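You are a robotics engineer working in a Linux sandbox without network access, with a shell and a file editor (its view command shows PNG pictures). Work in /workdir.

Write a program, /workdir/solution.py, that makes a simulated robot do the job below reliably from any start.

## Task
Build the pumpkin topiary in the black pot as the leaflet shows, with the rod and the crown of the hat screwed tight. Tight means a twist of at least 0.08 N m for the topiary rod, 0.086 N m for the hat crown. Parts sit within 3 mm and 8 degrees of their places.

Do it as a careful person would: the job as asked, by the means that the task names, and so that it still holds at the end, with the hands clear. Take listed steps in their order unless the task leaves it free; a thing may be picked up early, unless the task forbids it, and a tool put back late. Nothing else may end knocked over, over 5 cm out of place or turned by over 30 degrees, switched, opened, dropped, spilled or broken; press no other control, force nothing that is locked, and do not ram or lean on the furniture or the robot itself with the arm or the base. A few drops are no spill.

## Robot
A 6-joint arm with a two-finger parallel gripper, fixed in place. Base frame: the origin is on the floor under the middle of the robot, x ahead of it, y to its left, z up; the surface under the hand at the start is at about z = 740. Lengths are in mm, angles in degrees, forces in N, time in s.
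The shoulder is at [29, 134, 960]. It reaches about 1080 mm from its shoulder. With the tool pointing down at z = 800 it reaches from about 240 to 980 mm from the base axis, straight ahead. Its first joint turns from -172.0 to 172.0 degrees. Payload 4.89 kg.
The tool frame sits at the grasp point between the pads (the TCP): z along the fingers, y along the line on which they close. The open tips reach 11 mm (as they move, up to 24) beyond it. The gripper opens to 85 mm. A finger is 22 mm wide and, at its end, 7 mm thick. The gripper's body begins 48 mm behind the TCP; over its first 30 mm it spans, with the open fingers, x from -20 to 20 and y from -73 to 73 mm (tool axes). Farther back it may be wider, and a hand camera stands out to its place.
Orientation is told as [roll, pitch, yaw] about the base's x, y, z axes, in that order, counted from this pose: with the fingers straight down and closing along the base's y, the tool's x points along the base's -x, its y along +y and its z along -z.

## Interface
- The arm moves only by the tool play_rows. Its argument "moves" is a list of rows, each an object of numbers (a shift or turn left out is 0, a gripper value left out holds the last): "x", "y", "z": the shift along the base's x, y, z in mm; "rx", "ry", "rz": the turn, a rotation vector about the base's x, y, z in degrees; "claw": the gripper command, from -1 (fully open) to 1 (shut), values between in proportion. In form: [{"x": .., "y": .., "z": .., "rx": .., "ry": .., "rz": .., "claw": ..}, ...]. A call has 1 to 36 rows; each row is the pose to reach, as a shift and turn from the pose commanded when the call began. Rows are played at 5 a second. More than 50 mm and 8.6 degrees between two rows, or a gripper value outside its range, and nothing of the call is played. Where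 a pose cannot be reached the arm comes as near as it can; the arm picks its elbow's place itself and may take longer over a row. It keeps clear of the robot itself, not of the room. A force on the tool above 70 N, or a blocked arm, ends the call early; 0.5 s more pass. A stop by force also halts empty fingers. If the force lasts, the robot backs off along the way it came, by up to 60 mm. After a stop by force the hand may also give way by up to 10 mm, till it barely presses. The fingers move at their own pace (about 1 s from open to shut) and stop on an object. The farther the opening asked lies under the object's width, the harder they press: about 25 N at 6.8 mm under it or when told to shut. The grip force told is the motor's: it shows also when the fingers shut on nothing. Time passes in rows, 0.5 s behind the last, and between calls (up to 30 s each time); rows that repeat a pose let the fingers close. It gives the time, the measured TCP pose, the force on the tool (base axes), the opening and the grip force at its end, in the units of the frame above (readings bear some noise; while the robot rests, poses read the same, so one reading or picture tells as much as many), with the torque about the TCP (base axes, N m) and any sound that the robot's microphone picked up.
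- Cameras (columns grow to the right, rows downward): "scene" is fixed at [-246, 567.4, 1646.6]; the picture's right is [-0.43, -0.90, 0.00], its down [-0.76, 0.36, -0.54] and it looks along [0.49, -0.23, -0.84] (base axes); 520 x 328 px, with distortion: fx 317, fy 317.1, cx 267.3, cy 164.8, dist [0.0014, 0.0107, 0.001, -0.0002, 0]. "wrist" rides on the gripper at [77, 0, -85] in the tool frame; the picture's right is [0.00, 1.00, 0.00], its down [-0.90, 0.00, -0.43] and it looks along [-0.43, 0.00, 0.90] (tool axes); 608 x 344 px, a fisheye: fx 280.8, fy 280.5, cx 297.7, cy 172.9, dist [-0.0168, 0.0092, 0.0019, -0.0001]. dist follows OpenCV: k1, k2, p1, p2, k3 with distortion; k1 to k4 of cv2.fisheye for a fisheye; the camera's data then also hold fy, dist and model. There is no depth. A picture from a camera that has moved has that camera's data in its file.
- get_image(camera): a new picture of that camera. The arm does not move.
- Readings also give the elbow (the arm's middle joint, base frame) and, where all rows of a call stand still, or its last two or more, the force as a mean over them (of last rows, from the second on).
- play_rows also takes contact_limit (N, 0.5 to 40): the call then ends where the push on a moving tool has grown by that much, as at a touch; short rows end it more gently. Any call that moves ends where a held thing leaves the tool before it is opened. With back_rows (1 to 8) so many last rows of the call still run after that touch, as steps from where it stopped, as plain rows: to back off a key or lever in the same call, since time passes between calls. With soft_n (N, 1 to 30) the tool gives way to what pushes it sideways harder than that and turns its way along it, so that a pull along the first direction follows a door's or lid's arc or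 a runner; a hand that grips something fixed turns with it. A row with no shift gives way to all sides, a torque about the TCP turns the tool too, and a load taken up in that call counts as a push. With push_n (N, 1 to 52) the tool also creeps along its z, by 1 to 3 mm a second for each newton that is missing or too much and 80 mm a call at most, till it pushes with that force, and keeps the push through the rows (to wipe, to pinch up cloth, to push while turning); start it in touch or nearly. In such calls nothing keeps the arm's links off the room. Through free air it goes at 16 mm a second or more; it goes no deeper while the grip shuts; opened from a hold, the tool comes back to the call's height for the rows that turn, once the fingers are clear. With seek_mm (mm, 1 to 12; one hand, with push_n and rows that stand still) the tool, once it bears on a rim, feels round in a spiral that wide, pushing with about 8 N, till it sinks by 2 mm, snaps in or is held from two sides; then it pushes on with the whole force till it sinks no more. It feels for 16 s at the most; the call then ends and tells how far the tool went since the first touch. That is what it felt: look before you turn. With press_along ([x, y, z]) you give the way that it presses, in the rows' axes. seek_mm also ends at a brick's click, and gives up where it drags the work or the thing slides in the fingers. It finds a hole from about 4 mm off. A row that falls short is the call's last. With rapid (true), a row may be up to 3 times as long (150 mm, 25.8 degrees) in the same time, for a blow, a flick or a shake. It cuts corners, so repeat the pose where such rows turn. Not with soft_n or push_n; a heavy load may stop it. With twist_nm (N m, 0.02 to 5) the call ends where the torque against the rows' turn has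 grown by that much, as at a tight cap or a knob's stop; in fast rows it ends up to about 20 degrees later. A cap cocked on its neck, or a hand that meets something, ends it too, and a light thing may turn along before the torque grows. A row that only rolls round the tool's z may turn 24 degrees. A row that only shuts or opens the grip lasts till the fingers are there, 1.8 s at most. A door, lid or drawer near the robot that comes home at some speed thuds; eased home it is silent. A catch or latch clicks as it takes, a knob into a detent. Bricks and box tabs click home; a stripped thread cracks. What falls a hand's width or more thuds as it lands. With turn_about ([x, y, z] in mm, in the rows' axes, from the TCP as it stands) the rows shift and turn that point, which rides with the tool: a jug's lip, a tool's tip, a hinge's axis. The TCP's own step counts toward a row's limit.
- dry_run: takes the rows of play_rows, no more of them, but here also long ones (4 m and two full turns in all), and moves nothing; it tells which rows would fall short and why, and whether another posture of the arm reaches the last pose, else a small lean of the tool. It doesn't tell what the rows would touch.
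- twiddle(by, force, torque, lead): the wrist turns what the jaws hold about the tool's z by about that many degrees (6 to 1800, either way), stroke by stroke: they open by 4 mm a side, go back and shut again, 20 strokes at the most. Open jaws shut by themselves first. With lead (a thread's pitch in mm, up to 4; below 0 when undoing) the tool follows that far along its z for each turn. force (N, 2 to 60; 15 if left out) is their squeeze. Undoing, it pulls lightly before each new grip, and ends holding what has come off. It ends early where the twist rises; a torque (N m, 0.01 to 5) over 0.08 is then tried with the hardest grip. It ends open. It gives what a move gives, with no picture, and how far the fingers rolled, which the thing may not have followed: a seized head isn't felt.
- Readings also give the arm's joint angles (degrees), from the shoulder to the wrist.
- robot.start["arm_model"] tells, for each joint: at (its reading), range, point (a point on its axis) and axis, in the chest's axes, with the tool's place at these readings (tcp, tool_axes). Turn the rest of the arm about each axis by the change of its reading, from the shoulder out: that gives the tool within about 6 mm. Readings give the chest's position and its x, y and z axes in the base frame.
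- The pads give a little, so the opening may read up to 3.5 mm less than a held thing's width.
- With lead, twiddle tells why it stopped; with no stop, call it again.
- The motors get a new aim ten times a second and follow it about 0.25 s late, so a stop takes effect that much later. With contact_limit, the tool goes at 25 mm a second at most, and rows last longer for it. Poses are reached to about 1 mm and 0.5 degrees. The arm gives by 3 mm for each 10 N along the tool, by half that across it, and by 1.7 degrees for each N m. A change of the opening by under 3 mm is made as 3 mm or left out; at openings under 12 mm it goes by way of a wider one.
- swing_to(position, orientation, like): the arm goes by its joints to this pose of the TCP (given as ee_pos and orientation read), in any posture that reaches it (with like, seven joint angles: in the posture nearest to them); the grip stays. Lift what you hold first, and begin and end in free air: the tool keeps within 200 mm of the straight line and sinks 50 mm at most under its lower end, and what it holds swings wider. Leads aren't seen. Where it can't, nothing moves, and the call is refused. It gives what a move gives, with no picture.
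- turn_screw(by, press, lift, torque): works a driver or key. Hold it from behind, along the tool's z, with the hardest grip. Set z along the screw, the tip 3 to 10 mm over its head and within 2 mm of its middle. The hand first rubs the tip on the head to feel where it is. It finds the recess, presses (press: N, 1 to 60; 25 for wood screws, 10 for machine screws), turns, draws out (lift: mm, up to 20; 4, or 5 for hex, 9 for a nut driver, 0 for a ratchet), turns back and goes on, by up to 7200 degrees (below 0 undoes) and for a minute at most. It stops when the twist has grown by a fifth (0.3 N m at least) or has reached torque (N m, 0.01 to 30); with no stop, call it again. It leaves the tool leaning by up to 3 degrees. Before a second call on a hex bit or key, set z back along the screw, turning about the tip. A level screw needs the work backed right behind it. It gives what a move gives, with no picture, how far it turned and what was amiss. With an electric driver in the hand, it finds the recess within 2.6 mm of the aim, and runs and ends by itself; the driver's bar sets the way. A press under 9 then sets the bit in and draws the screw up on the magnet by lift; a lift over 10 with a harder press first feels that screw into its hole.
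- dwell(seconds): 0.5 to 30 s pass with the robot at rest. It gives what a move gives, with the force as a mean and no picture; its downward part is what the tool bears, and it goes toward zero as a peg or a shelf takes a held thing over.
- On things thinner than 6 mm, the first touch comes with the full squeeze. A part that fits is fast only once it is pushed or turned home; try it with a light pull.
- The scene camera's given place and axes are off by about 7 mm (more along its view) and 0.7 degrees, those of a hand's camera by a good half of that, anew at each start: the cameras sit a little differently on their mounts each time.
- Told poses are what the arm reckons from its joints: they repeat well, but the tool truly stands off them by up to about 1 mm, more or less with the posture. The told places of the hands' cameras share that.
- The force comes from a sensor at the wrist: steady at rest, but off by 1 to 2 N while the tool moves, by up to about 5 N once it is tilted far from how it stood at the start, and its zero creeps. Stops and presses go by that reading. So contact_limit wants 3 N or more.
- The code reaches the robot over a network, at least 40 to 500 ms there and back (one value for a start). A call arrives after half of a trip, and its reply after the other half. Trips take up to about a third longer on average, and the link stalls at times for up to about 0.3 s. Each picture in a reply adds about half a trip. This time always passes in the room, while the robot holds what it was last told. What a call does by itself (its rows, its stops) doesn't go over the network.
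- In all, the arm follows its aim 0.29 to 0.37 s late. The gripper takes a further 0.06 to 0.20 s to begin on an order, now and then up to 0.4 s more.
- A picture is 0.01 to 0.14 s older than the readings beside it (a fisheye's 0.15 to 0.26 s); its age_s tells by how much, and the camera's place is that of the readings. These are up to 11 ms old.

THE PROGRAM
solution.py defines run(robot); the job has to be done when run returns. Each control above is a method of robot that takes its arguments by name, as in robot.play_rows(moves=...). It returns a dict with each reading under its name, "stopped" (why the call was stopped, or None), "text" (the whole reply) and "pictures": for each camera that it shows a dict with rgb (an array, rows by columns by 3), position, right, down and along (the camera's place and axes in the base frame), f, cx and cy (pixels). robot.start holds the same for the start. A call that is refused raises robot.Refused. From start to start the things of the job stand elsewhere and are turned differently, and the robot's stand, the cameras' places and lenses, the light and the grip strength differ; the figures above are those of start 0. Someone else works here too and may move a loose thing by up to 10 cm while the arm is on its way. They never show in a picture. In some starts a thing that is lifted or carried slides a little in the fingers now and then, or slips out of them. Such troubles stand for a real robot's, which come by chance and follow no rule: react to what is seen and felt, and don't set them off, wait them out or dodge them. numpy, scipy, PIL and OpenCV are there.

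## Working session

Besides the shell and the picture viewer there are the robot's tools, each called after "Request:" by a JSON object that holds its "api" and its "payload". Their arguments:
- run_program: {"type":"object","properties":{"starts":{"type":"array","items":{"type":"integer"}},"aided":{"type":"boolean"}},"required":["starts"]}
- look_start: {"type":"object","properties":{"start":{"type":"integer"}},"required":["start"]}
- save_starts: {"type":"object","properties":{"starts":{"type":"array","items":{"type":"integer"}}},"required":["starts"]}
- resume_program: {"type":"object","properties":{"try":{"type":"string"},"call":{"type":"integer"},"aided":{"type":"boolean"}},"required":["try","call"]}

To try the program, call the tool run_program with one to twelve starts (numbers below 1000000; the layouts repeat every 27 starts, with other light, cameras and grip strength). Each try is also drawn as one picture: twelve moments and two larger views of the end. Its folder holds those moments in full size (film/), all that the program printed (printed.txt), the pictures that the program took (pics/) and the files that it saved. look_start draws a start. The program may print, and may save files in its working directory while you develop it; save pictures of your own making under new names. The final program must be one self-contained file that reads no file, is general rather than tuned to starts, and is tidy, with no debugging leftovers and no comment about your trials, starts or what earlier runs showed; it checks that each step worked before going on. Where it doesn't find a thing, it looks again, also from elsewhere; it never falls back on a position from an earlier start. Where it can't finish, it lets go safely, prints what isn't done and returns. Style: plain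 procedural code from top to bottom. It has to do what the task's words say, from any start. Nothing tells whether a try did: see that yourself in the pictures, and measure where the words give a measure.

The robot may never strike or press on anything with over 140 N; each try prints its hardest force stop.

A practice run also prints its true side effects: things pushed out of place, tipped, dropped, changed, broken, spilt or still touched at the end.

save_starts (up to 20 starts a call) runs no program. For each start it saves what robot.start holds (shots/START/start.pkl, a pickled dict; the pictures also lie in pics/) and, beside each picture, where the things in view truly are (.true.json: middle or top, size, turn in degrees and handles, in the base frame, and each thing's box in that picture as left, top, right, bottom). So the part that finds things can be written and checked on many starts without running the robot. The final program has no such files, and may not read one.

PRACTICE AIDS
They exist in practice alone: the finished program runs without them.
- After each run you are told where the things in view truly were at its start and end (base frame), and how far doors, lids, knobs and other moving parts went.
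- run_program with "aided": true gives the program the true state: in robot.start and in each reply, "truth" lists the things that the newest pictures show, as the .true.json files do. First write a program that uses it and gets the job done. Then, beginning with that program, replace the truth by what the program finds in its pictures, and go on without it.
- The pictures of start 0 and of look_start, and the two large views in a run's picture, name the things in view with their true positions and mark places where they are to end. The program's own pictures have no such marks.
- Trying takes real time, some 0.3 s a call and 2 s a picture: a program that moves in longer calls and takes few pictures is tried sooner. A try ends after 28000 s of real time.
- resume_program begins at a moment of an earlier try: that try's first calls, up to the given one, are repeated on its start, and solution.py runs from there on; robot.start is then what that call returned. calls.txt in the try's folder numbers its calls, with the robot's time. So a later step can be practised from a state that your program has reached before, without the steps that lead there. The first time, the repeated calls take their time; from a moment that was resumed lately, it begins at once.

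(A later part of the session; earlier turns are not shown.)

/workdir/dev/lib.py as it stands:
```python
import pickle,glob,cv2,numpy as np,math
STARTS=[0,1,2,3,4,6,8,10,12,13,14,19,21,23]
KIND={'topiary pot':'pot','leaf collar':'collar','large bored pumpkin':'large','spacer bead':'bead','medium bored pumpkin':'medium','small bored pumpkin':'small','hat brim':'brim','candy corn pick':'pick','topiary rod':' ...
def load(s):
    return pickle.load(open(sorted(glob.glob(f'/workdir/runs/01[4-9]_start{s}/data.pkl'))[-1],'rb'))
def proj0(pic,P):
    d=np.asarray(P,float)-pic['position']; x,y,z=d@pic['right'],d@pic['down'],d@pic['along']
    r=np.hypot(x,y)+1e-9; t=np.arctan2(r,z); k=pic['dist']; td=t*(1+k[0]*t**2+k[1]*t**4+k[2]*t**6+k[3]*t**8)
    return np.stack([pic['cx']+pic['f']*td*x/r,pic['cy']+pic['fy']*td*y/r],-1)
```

```bash
cd /workdir; for d in 010_start8 011_start8; do echo == $d; diff <(cat dev/lib0.py) runs/$d/solution.py | grep '^>' | cut -c3- | head -60; cut -c1-200 runs/$d/printed.txt | head -62; done; cat dev/stats.py; python3 dev/stats.py 2>/dev/null | cut -c1-260 | head -60
```

```text
== 010_start8
def st(r): return 'z%.1f F%s T%s %s'%(r['ee_pos'][2],r['contact_force'],r['wrist_torque'],'STOP' if r['stopped'] else '')
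def truth(n):
    return [t for t in S['robot'].get_image(camera='scene')['truth'] if n in t['name']]
def thread(name,c,d,h,gz,yaw,seat,offs,t=-38,pyaw=46.8+90):
    c=np.array(c,float); R=hand(yaw,t)
    low=ext(d)*math.cos(math.radians(t))+11*abs(math.sin(math.radians(t)))
    zt=c[2]-h/2+gz+low
    u=R[:,2]; s=min((zt-c[2])/-u[2],ext(d)-3)
    corner=ext(d)*u+11*R[:,0]*(1 if R[2,0]<0 else -1)
    if h<12 and t: p=np.r_[(c-corner)[:2]-unit(u[:2])*2,zt]
    else: p=np.r_[(c-s*u)[:2],zt]
    grip(min(85,d+18)); over(p+[0,0,50],R,1060); move(p,step=15,hold=2); r=grip(0,6)
    rel=S['R'].T@(c-S['p']); print(name,r['grip_width'],rel.round(1))
    move(p+[0,0,40],step=10); move([p[0],p[1],1060])
    R=hand(pyaw,t); top=np.array([363,326,1005+h/2+4.])-R@rel
    jmove([top[0],top[1],1070],R)
    for off in offs:
        p=top+rot([0,0,pyaw])@np.array([off[0],off[1],0]); move(p,R,step=15,hold=2); move(p,R,hold=1)
        r=move(p-[0,0,30],step=3,contact_limit=4)
        print('  ',off,'in %.1f'%(p[2]-4-S['p'][2]),st(r))
        if off is not offs[-1]: move(np.r_[S['p'][:2],p[2]],step=6)
    r=move(np.r_[S['p'][:2],seat+h/2-(R@rel)[2]-3],step=5,contact_limit=5); print('  seat %.1f'%(S['p'][2]+(R@rel)[2]-h/2),st(r)); tru(name,'pot')
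    grip(d+10); move(S['p']-(unit(np.r_[R[:2,2],0])*45 if t else 0)+[0,0,20],step=10)
def run(robot):
    begin(robot)
    move(S['p']+[0,0,60])
    O=[(1.5,0),(-1.5,0),(0,1.5),(0,-1.5),(2.5,0),(-2.5,0),(0,2.5),(3.5,0),(0,0)]
    thread('collar',(288,754,745),56,10,1.0,110,820,O)
    thread('large',(-31,451,763),60,46,12,200,830,O)
    thread('bead',(173,491,761),27,18,1.5,150,876,O)
    thread('small',(501,221,783),44,34,8,120,894,[(0,0)])
    thread('brim',(241,612,757),57,9,1,120,928,O,t=0)
    # crown
    c=np.array([439,163,766.]); R=hand(azim(c),0); p=c+[0,0,1.5+ext(32)]
    grip(50); over(p,R,1060); show('crown',grip(0,6)); shot('crown_held'); move(p+[0,0,30],step=10); move([p[0],p[1],1080])
    t=np.array([363,326,1005+1.5+ext(32)+4]); jmove([363,326,1080],hand(46)); move(t,hold=2); shot('crown_top')
    r=move(t-[0,0,15],step=2,contact_limit=4); print('in',t[2]-4-S['p'][2],st(r)); tru('crown')
    for i in range(4):
        r=note(robot.twiddle(by=1800,force=25,torque=0.12,lead=1.25)); show('tw',r); print(r['fingers rolled']); tru('crown','rod','pot')
        if r['stopped']: break
    shot('crown_done')
    move(S['p']+[0,0,70],claw=-1)
collar 56.1 [ 7.7  0.  18.1]
   (1.5, 0) in 14.6 z1014.4 F[0.7, -0.3, 1.3] T[-0.08, -0.03, 0.02] STOP
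   (-1.5, 0) in 15.2 z1013.8 F[0.7, 0.1, 1.8] T[-0.19, -0.04, 0.04] STOP
   (0, 1.5) in 15.0 z1014.0 F[1.3, 0.1, 2.1] T[-0.14, -0.05, 0.04] STOP
   (0, -1.5) in 14.8 z1014.2 F[0.5, -0.3, 1.7] T[-0.18, -0.06, 0.04] STOP
   (2.5, 0) in 14.4 z1014.6 F[0.6, -0.5, 1.5] T[-0.07, -0.03, 0.02] STOP
   (-2.5, 0) in 14.9 z1014.1 F[0.5, 0.2, 1.7] T[-0.17, -0.06, 0.06] STOP
   (0, 2.5) in 13.6 z1015.4 F[1.4, 0.3, 1.6] T[-0.11, -0.02, 0.04] STOP
   (3.5, 0) in 12.8 z1016.2 F[0.9, -0.3, 1.6] T[-0.11, 0.01, 0.05] STOP
   (0, 0) in 16.2 z1012.8 F[0.7, -0.1, 1.2] T[-0.11, -0.01, 0.01] STOP
  seat 819.8 z843.8 F[0.6, 0.3, 2.7] T[-0.15, -0.05, 0.05] STOP
    [('topiary p', [363.0, 326.0, 780.0], 90.0, 0), ('leaf coll', [362.0, 326.0, 825.0], 137.0, 0)]
large 59.6 [ 0.8  0.6 13.5]
   (1.5, 0) in 15.1 z1024.0 F[1.0, -1.3, 1.5] T[-0.07, 0.0, 0.0] STOP
   (-1.5, 0) in 14.8 z1024.3 F[0.8, -0.4, 1.3] T[-0.08, 0.02, 0.03] STOP
   (0, 1.5) in 26.1 z1013.0 F[0.8, 0.3, 1.7] T[-0.17, -0.06, 0.08] 
   (0, -1.5) in 14.2 z1024.9 F[0.1, -0.4, 2.8] T[-0.13, -0.12, 0.01] STOP
   (2.5, 0) in 14.3 z1024.8 F[0.6, -0.4, 2.1] T[-0.12, -0.09, 0.03] STOP
   (-2.5, 0) in 13.9 z1025.2 F[0.0, -0.7, 2.1] T[-0.08, -0.08, -0.05] STOP
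   (0, 2.5) in 15.4 z1023.7 F[1.3, -0.1, 2.5] T[-0.07, -0.1, -0.02] STOP
   (3.5, 0) in 13.7 z1025.4 F[0.4, 0.0, 2.2] T[-0.19, -0.1, 0.04] STOP
   (0, 0) in 25.7 z1013.4 F[0.8, -0.3, 2.5] T[-0.17, -0.08, 0.07] 
  seat 830.0 z864.1 F[0.4, -0.3, 3.0] T[-0.18, -0.15, 0.01] STOP
    [('topiary p', [363.0, 326.0, 780.0], 90.0, 0), ('large bor', [363.0, 326.0, 853.0], 18.0, 180)]
bead 26.9 [ 1.   0.4 21.7]
   (1.5, 0) in 25.3 z1006.5 F[1.8, -1.8, 3.1] T[-0.11, -0.17, -0.03] 
   (-1.5, 0) in 15.5 z1016.3 F[0.3, -0.8, 1.8] T[-0.05, -0.09, -0.03] STOP
   (0, 1.5) in 15.2 z1016.6 F[0.5, -0.4, 1.3] T[-0.05, -0.03, 0.0] STOP
   (0, -1.5) in 15.6 z1016.2 F[0.5, -0.4, 1.8] T[-0.11, -0.06, 0.02] STOP
   (2.5, 0) in 16.0 z1015.8 F[0.0, -0.5, 1.6] T[-0.06, -0.12, -0.03] STOP
   (-2.5, 0) in 13.0 z1018.8 F[0.8, -0.3, 1.6] T[-0.09, -0.03, 0.02] STOP
   (0, 2.5) in 15.2 z1016.6 F[1.3, -0.1, 2.5] T[-0.06, -0.03, -0.01] STOP
   (3.5, 0) in 14.9 z1016.9 F[0.3, -0.6, 1.6] T[-0.07, -0.07, -0.02] STOP
   (0, 0) in 26.2 z1005.6 F[0.8, -0.1, 2.0] T[-0.1, -0.03, 0.05] 
  seat 875.3 z902.1 F[0.9, -0.5, 1.7] T[-0.09, -0.02, 0.04] STOP
    [('topiary p', [363.0, 326.0, 780.0], 90.0, 0), ('spacer be', [57.0, 590.0, 761.0], -34.0, 0), ('spacer be', [363.0, 326.0, 885.0], -102.0, 3)]
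small 43.3 [-0. -0. 19.]
   (0, 0) in 26.2 z1010.7 F[0.2, -0.9, 2.4] T[-0.09, -0.14, -0.05] 
  seat 894.4 z926.3 F[1.1, -0.4, 2.8] T[-0.11, -0.02, 0.02] STOP
    [('topiary p', [363.0, 326.0, 780.0], 90.0, 0), ('small bor', [363.0, 326.0, 911.0], -31.0, 0)]
brim 56.7 [-0.1  0.4 15.6]
   (1.5, 0) in 14.5 z1010.6 F[0.3, -1.4, 1.0] T[0.17, 0.01, -0.01] STOP
   (-1.5, 0) in 14.7 z1010.4 F[0.2, -2.1, 0.9] T[0.3, 0.01, 0.01] STOP
   (0, 1.5) in 15.1 z1010.0 F[-0.1, -0.9, 0.2] T[0.12, -0.03, -0.01] STOP
   (0, -1.5) in 13.9 z1011.2 F[0.0, -1.8, 1.5] T[0.23, 0.03, 0.0] STOP
   (2.5, 0) in 14.2 z1010.9 F[0.8, -2.2, 1.1] T[0.28, 0.06, 0.01] STOP
   (-2.5, 0) in 13.9 z1011.2 F[0.9, -1.4, 0.9] T[0.19, 0.12, 0.01] STOP
   (0, 2.5) in 14.2 z1010.9 F[0.7, -1.7, 1.4] T[0.26, 0.05, 0.01] STOP
   (3.5, 0) in 12.2 z1012.9 F[1.0, -1.4, 0.8] T[0.19, 0.12, 0.01] STOP
   (0, 0) in 15.2 z1009.9 F[-0.3, -2.3, 1.2] T[0.25, -0.03, -0.01] STOP
  seat 989.6 z1009.7 F[-0.3, -1.9, -0.1] T[0.26, -0.07, 0.01] STOP
    [('topiary p', [363.0, 326.0, 780.0], 90.0, 0), ('hat brim', [363.0, 326.0, 993.0], -39.0, 2)]
crown 729.1 [438.9, 162.7, 790.6] [-0.1, -0.2, 23.0] F [0.0, -1.6, 0.7] T [0.22, -0.04, 0.0] w 31.9 26.7 None []
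in 2.147366842313886 z1027.5 F[0.6, -3.2, 0.7] T[0.29, 0.07, 0.01] STOP
    [('hat crown', [363.0, 327.0, 1032.0], -24.0, 0)]
tw 810.6 [363.4, 325.7, 1026.0] [0.3, 0.2, -124.6] F [0.2, -1.2, 0.2] T [0.18, 0.02, -0.03] w 47.7 0.0 None []
1070.0
    [('topiary p', [363.0, 326.0, 780.0], 90.0, 0), ('topiary r', [363.0, 326.0, 908.0], -76.0, 0), ('hat crown', [363.0, 326.0, 1026.0], -21.0, 0)]
tw 861.1 [363.4, 325.8, 1024.8] [0.7, 0.0, -65.4] F [0.5, -1.0, 0.2] T [0.13, 0.06, -0.02] w 47.2 0.1 the twist at the wrist rose to the torque asked for []
486.0
    [('topiary p', [363.0, 326.0, 780.0], 90.0, 0), ('topiary r', [363.0, 326.0, 908.0], -81.0, 0), ('hat crown', [363.0, 326.0, 1024.0], 157.0, 0)]
== 011_start8
def st(r): return 'z%.1f F%s T%s %s'%(r['ee_pos'][2],r['contact_force'],r['wrist_torque'],str(r['stopped'])[:60] if r['stopped'] else '')
def run(robot):
    begin(robot)
    c=np.array([511,93,766.]); R=hand(azim(c),0); p=c+[0,0,2+ext(23)]
    grip(40); over(p,R,1000); print(st(grip(0,6)),S['last']['grip_width']); shot('pick_held')
    for i in range(3): print('lift',st(move(S['p']+[0,0,4],step=2,hold=2)))
    move(p+[0,0,30],step=10); move([p[0],p[1],1000])
    t=np.array([365.5,279.1,820+22+ext(23)+3]); R=hand(40); jmove([t[0],t[1],1000],R); move(t,hold=2); shot('pick_top')
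    for off in [(x,0) for x in (-3,-2,-1.5,-1,0,1,1.5,2,3)]+[(0,x) for x in (-3,-2,-1.5,-1,1,1.5,2,3)]+[(0,0)]:
        q=t+[off[0],off[1],0]; move(q,R,hold=1); move(q,R,hold=1); a=S['p']-t
        r=move(q-[0,0,11],step=2,contact_limit=3); print(a[:2].round(1),'in %.1f'%(t[2]-3-S['p'][2]),end='; ')
        if off!=(0,0): move(np.r_[S['p'][:2],t[2]],step=6)
    print()
    for i in range(6):
        r=move(S['p']-[0,0,2.5],step=2,hold=2); print('in %.1f'%(t[2]-3-S['p'][2]),r['contact_force'])
        if r['contact_force'][2]>10: break
    grip(40); tru('candy'); move(S['p']+[0,0,60])
    # rod
    c=np.array([625,206,910.]); R=hand(azim(c),0)
    grip(40); over(c,R); grip(0,6); move(c+[0,0,40],step=8); move(c+[0,0,150])
    t=np.array([363,326,820+166+4.]); R=hand(azim(t)+135,0)
    jmove([t[0],t[1],1060],R)
    for off in [(4,0),(3,0),(2,0),(1,0),(0,0)]:
        q=t+[off[0],off[1],0]; move(q,R,hold=1); move(q,R,hold=1)
        r=move(q-[0,0,12],step=2,contact_limit=4); print(off,'in %.1f'%(t[2]-4-S['p'][2]),st(r))
        r=play([(S['p'],S['R'])]*6,push_n=6); print('  push %.1f'%(t[2]-4-S['p'][2]),st(r))
        for k in range(2):
            r=play([(S['p'],rot([0,0,-15*i])@S['R']) for i in range(1,11)],push_n=6); print('  turn %.1f'%(t[2]-4-S['p'][2]),st(r),r['ee_pos'])
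        z=S['p'][2]; r=move(S['p']+[0,0,8],step=1.5,contact_limit=10); print('  pull %.1f'%(S['p'][2]-z),st(r)); tru('rod','pot')
        if r['stopped']: break
        move(S['p']+[0,0,5]); jmove(q+[0,0,5],R)
z791.3 F[0.3, 0.0, 0.4] T[0.0, 0.05, 0.0]  22.9
lift z795.4 F[0.4, 0.0, -0.4] T[0.0, 0.04, 0.01] 
lift z799.7 F[0.4, -0.1, -0.1] T[0.0, 0.04, 0.0] 
lift z803.4 F[0.4, -0.3, -0.6] T[0.03, 0.03, -0.01] 
[-3.  0.] in 0.5; [-1.8  0.5] in 1.1; [-0.9 -0.7] in 1.4; [-1.   0.1] in 2.2; [-1.1 -0.7] in 7.5; [1.7 0.6] in 3.5; [2.3 0.1] in 1.5; [ 1.6 -0.9] in 2.4; [3.7 0.3] in 0.5; [ 0.1 -3.7] in 0.3; [-0.3 -2
in 9.8 [2.9, 1.3, 1.5]
in 13.0 [0.6, -0.6, 0.4]
in 14.8 [0.1, -0.6, 0.9]
in 17.9 [0.0, -0.7, 0.7]
in 19.9 [0.2, -0.2, 1.1]
in 20.3 [-1.1, -1.3, 6.5]
    [('candy cor', [648.0, 60.0, 751.0], -131.0, 104), ('candy cor', [365.0, 279.0, 830.0], -18.0, 0)]
(4, 0) in -0.1 z986.1 F[0.2, -0.4, 0.4] T[0.05, 0.01, -0.02] stopped in row 4: the force on the tool changed by as much a
  push 0.0 z986.0 F[0.2, -0.8, 5.4] T[0.06, 0.13, -0.02] 
  turn -0.2 z986.2 F[-0.2, 0.0, 5.6] T[0.12, -0.03, 0.02]  [368.0, 326.6, 986.2]
  turn -0.2 z986.2 F[-0.1, -0.2, 5.5] T[0.04, 0.1, 0.0]  [368.0, 326.6, 986.2]
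  pull 5.8 z992.0 F[0.1, -0.2, -0.3] T[0.04, 0.01, -0.01] 
    [('topiary p', [363.0, 326.0, 780.0], 93.0, 0), ('topiary r', [367.0, 326.0, 923.0], 175.0, 0)]
(3, 0) in 1.1 z984.9 F[-1.4, -0.3, 0.6] T[0.05, 0.07, 0.01] stopped in row 5: the force on the tool changed by as much a
  push 1.1 z984.9 F[-2.6, -0.6, 5.3] T[0.05, 0.13, -0.03] 
  turn 1.6 z984.4 F[-2.7, -1.2, 5.4] T[0.07, 0.2, 0.02]  [365.3, 325.8, 984.4]
  turn 2.2 z983.8 F[-2.6, -0.3, 5.4] T[0.05, 0.13, 0.0]  [365.6, 326.0, 983.8]
  pull 0.0 z983.8 F[-1.2, 0.5, -1.5] T[0.0, 0.04, 0.01] stopped in row 6: the force on the tool changed by as much a
    [('topiary p', [364.0, 326.0, 780.0], 92.0, 0), ('topiary r', [365.0, 326.0, 915.0], 176.0, 0)]
from lib import *
def feats(rgb):
    L=np.log(cv2.GaussianBlur(rgb.astype(np.float32),(0,0),0.7)+4)
    return np.dstack([L[...,0]-L[...,1],(L[...,0]+L[...,1])/2-L[...,2],L.mean(2)])
np.set_printoptions(precision=2,suppress=True,linewidth=200)
res={}
for s in STARTS:
    D=load(s); pot=[t for t in D['things'].values() if t['kind']=='pot'][0]['pos']
    S=[]
    for l in D['log'][1:4]:
        F=feats(l['pic']['rgb']); a=np.radians(np.arange(0,360,5))
        P=np.vstack([np.c_[pot[0]+r*np.cos(a),pot[1]+r*np.sin(a),np.full(72,740)] for r in (90,110,130)])
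        uv=proj0(l['pic'],P).round().astype(int); ok=(uv[:,0]>0)&(uv[:,0]<608)&(uv[:,1]>0)&(uv[:,1]<200)
        S.append(F[uv[ok,1],uv[ok,0]])
    ref=np.median(np.vstack(S),0); print(s,ref, [np.median(x,0) for x in S])
    for l in D['log'][5:]:
        if l['tag'] not in D['things']: continue
        t=D['things'][l['tag']]; k=t['kind']; F=feats(l['pic']['rgb'])-ref
        c=t['pos']+[0,0,{'pot':40,'rod':60}.get(k,0)]
        u,v=proj0(l['pic'],c); r={'pot':45,'collar':18,'large':26,'medium':22,'small':18,'bead':12,'brim':18,'pick':9,'crown':9,'rod':3}[k]*235/np.linalg.norm(c-l['pic']['position'])
        yy,xx=np.mgrid[:344,:608]; m=np.hypot(xx-u,yy-v)<r
        res.setdefault(k,[]).append(np.percentile(F[m],[20,50,80],axis=0))
    for l in D['log'][1:4]:
      F=feats(l['pic']['rgb'])-ref
      for b in D['boards'].values():
        g=np.mgrid[-70:71:10,-70:71:10].reshape(2,-1).T
        uv=proj0(l['pic'],np.c_[b[:2]+g,np.full(len(g),740+b[3])]).round().astype(int); ok=(uv[:,0]>20)&(uv[:,0]<590)&(uv[:,1]>0)&(uv[:,1]<200)
        if ok.sum()>100: res.setdefault('wood',[]).append(np.percentile(F[uv[ok,1],uv[ok,0]],[20,50,80],axis=0))
for k,v in res.items():
    v=np.array(v)
    print(k.ljust(7),*[f"{n}: {np.percentile(v[:,0,i],5):.2f} [{np.percentile(v[:,1,i],5):.2f} {np.median(v[:,1,i]):.2f} {np.percentile(v[:,1,i],95):.2f}] {np.percentile(v[:,2,i],95):.2f} |" for i,n in enumerate('ayl')])
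0 [-0.01  0.06  4.85] [array([-0.01,  0.06,  4.78], dtype=float32), array([-0.01,  0.06,  4.8 ], dtype=float32), array([-0.01,  0.05,  5.01], dtype=float32)]
1 [0.04 0.1  4.62] [array([0.04, 0.1 , 4.52], dtype=float32), array([0.04, 0.1 , 4.56], dtype=float32), array([0.03, 0.09, 4.8 ], dtype=float32)]
2 [0.04 0.16 4.87] [array([0.04, 0.16, 4.88], dtype=float32), array([0.05, 0.17, 4.63], dtype=float32), array([0.04, 0.15, 4.96], dtype=float32)]
3 [0.04 0.1  4.94] [array([0.04, 0.11, 4.83], dtype=float32), array([0.04, 0.11, 4.86], dtype=float32), array([0.04, 0.09, 5.1 ], dtype=float32)]
4 [0.04 0.13 4.95] [array([0.04, 0.13, 4.94], dtype=float32), array([0.05, 0.14, 4.77], dtype=float32), array([0.04, 0.12, 5.03], dtype=float32)]
6 [-0.03  0.07  4.82] [array([-0.03,  0.08,  4.71], dtype=float32), array([-0.02,  0.07,  4.83], dtype=float32), array([-0.03,  0.06,  4.9 ], dtype=float32)]
8 [0.01 0.11 5.04] [array([0.01, 0.12, 4.97], dtype=float32), array([0.01, 0.12, 4.92], dtype=float32), array([0.01, 0.1 , 5.16], dtype=float32)]
10 [0.03 0.12 5.03] [array([0.03, 0.12, 5.01], dtype=float32), array([0.04, 0.13, 4.88], dtype=float32), array([0.03, 0.11, 5.12], dtype=float32)]
12 [-0.03  0.01  5.1 ] [array([-0.04,  0.01,  5.11], dtype=float32), array([-0.03,  0.01,  5.03], dtype=float32), array([-0.04,  0.  ,  5.17], dtype=float32)]
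13 [0.05 0.14 4.87] [array([0.05, 0.15, 4.89], dtype=float32), array([0.05, 0.15, 4.74], dtype=float32), array([0.05, 0.14, 4.89], dtype=float32)]
14 [0.01 0.03 4.92] [array([0.01, 0.04, 4.72], dtype=float32), array([0.01, 0.03, 4.95], dtype=float32), array([0.01, 0.02, 5.14], dtype=float32)]
19 [-0.06  0.03  4.93] [array([-0.06,  0.03,  4.99], dtype=float32), array([-0.05,  0.04,  4.79], dtype=float32), array([-0.06,  0.03,  4.95], dtype=float32)]
21 [0.03 0.12 4.83] [array([0.03, 0.12, 4.81], dtype=float32), array([0.03, 0.11, 4.82], dtype=float32), array([0.03, 0.11, 4.9 ], dtype=float32)]
23 [-0.03  0.04  4.82] [array([-0.03,  0.04,  4.74], dtype=float32), array([-0.02,  0.04,  4.72], dtype=float32), array([-0.03,  0.03,  4.94], dtype=float32)]
pot     a: -0.27 [-0.26 -0.24 -0.19] -0.13 | y: 0.20 [0.38 0.58 0.71] 0.76 | l: -1.44 [-1.36 -0.87 -0.67] -0.56 |
pick    a: 0.12 [0.22 0.27 0.75] 0.77 | y: 0.14 [1.28 1.55 1.78] 1.96 | l: -1.43 [-1.28 -0.90 -0.40] -0.08 |
rod     a: 0.17 [0.18 0.22 0.25] 0.25 | y: 0.32 [0.41 0.49 0.56] 0.58 | l: -0.94 [-0.91 -0.69 -0.47] -0.40 |
crown   a: 0.05 [0.07 0.10 0.15] 0.18 | y: -0.00 [0.02 0.07 0.18] 0.26 | l: -2.14 [-2.09 -1.81 -1.63] -1.15 |
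small   a: 0.61 [0.72 0.76 0.84] 0.89 | y: -0.95 [-0.86 -0.81 -0.76] -0.68 | l: -2.10 [-1.32 -1.02 -0.60] -0.37 |
bead    a: 0.20 [0.25 0.28 0.32] 0.45 | y: 0.61 [0.89 1.05 1.19] 1.39 | l: -2.38 [-1.47 -1.14 -0.68] -0.49 |
collar  a: -0.38 [-0.36 -0.34 -0.33] -0.30 | y: 0.64 [0.70 0.94 1.03] 1.08 | l: -1.97 [-1.22 -1.06 -0.74] -0.65 |
medium  a: 0.03 [0.04 0.05 0.07] 0.10 | y: 0.01 [0.03 0.07 0.09] 0.16 | l: -0.74 [-0.57 -0.35 -0.13] 0.07 |
brim    a: 0.01 [0.03 0.06 0.08] 0.13 | y: -0.06 [-0.04 0.00 0.05] 0.16 | l: -2.44 [-2.00 -1.67 -1.30] -1.16 |
large   a: 0.72 [0.75 0.78 0.80] 0.84 | y: 1.27 [1.71 1.86 1.98] 2.15 | l: -1.59 [-1.44 -1.27 -1.06] -0.80 |
wood    a: 0.13 [0.14 0.15 0.18] 0.26 | y: 0.24 [0.27 0.30 0.35] 0.54 | l: -0.51 [-0.28 -0.04 0.10] 0.18 |
```

```bash
cd /workdir; python3 -c "
import pickle,glob,json,numpy as np
for s in sorted(int(x.split('/')[-1]) for x in glob.glob('shots/*')):
    S=pickle.load(open(f'shots/{s}/start.pkl','rb')); T=json.load(open(f'shots/{s}/pics/000_scene.true.json'))['things']
    pot=[t for t in T if 'pot' in t['name']]
    am=S['arm_model']
    if s==0: print(am)
    j=am['joints'][0] if 'joints' in am else None
    print(s, j['point'] if j else '', S['chest position'], pot[0]['foot_top_z'] if pot else None, end=' | ')
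"; cat runs/015_start1/calls.txt | tail -3; ls -la --time-style=full-iso runs/015_start*/printed.txt | awk '{print $7,$9}'
```

```text
{'at': [12.98, -11.77, 0.0, 104.63, 92.96, 90.1, 13.01], 'range': [[-170.0, 170.0], [-95.0, 112.0], [0.0, 0.0], [2.0, 164.0], [-66.0, 273.0], [-170.0, 170.0], [-175.0, 175.0]], 'point': [[60.0, 0.0, 0.0], [29.0, 134.5, 0.0], [29.0, 134.5, 0.0], [-26.1, -12.7, 416.1], [355.5, 75.3, 396.5], [326.9, 199.0, 396.5], [424.6, 221.4, 296.7]], 'axis': [[0.0, 0.0, 1.0], [-0.2246, 0.9744, 0.0], [0.0, 0.0, 0.0], [-0.2246, 0.9744, 0.0], [0.2246, -0.9744, 0.0], [-0.9744, -0.2246, -0.0018], [0.0022, -0.0013, -1.0]], 'slides': [False, False, False, False, False, False, False], 'tcp': [424.9, 221.2, 154.7], 'tool_axes': [[-1.0, 0.0005, -0.0022], [0.0005, 1.0, -0.0013], [0.0022, -0.0013, -1.0]]}
0  [-0.0, -0.0, 960.0] [740.0, 820.0] | 1  [-0.0, -0.1, 960.1] [740.0, 820.0] | 2  [0.2, 0.1, 959.9] [740.0, 820.0] | 3  [-0.1, -0.2, 959.8] [740.0, 820.0] | 4  [0.1, 0.0, 960.0] [740.0, 820.0] | 5  [0.1, -0.0, 960.0] [740.0, 820.0] | 6  [-0.0, -0.2, 960.0] [740.0, 820.0] | 7  [0.0, -0.0, 960.1] [740.0, 820.0] | 8  [0.0, 0.1, 959.7] [740.0, 820.0] | 9  [0.3, 0.1, 960.2] [740.0, 820.0] | 10  [0.0, 0.1, 960.0] [740.0, 820.0] | 11  [-0.1, 0.0, 960.0] [740.0, 820.0] | 12  [0.1, -0.1, 960.1] [740.0, 820.0] | 13  [-0.0, 0.1, 960.3] [740.0, 820.0] | 14  [0.0, -0.1, 960.1] [740.0, 820.0] | 15  [-0.0, 0.0, 960.1] [740.0, 820.0] | 16  [0.1, 0.0, 959.9] [740.0, 820.0] | 17  [0.1, 0.1, 960.0] [740.0, 820.0] | 18  [-0.1, 0.1, 960.1] [740.0, 820.0] | 19  [-0.1, 0.1, 959.9] [740.0, 820.0] | 20  [-0.0, 0.0, 960.0] [740.0, 820.0] | 21  [-0.0, 0.1, 960.0] [740.0, 820.0] | 22  [0.0, 0.1, 959.9] [740.0, 820.0] | 23  [-0.1, 0.1, 960.0] [740.0, 820.0] | 24  [-0.1, -0.0, 960.0] [740.0,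 820.0] | 25  [0.2, -0.0, 959.9] [740.0, 820.0] | 26  [0.1, 0.0, 960.0] [740.0, 820.0] | 115 242.9 s play_rows
116 244.1 s play_rows
117 244.2 s get_image
15:43:06.762383791 runs/015_start1/printed.txt
15:43:24.120448886 runs/015_start12/printed.txt
15:43:24.367254532 runs/015_start13/printed.txt
15:42:54.643295573 runs/015_start14/printed.txt
15:43:23.085899758 runs/015_start19/printed.txt
15:43:07.530617095 runs/015_start2/printed.txt
15:43:24.806169535 runs/015_start21/printed.txt
15:42:54.916770269 runs/015_start23/printed.txt
15:43:07.378682784 runs/015_start3/printed.txt
15:42:54.889163279 runs/015_start4/printed.txt
15:42:54.630431664 runs/015_start6/printed.txt
15:43:06.304770685 runs/015_start8/printed.txt
```

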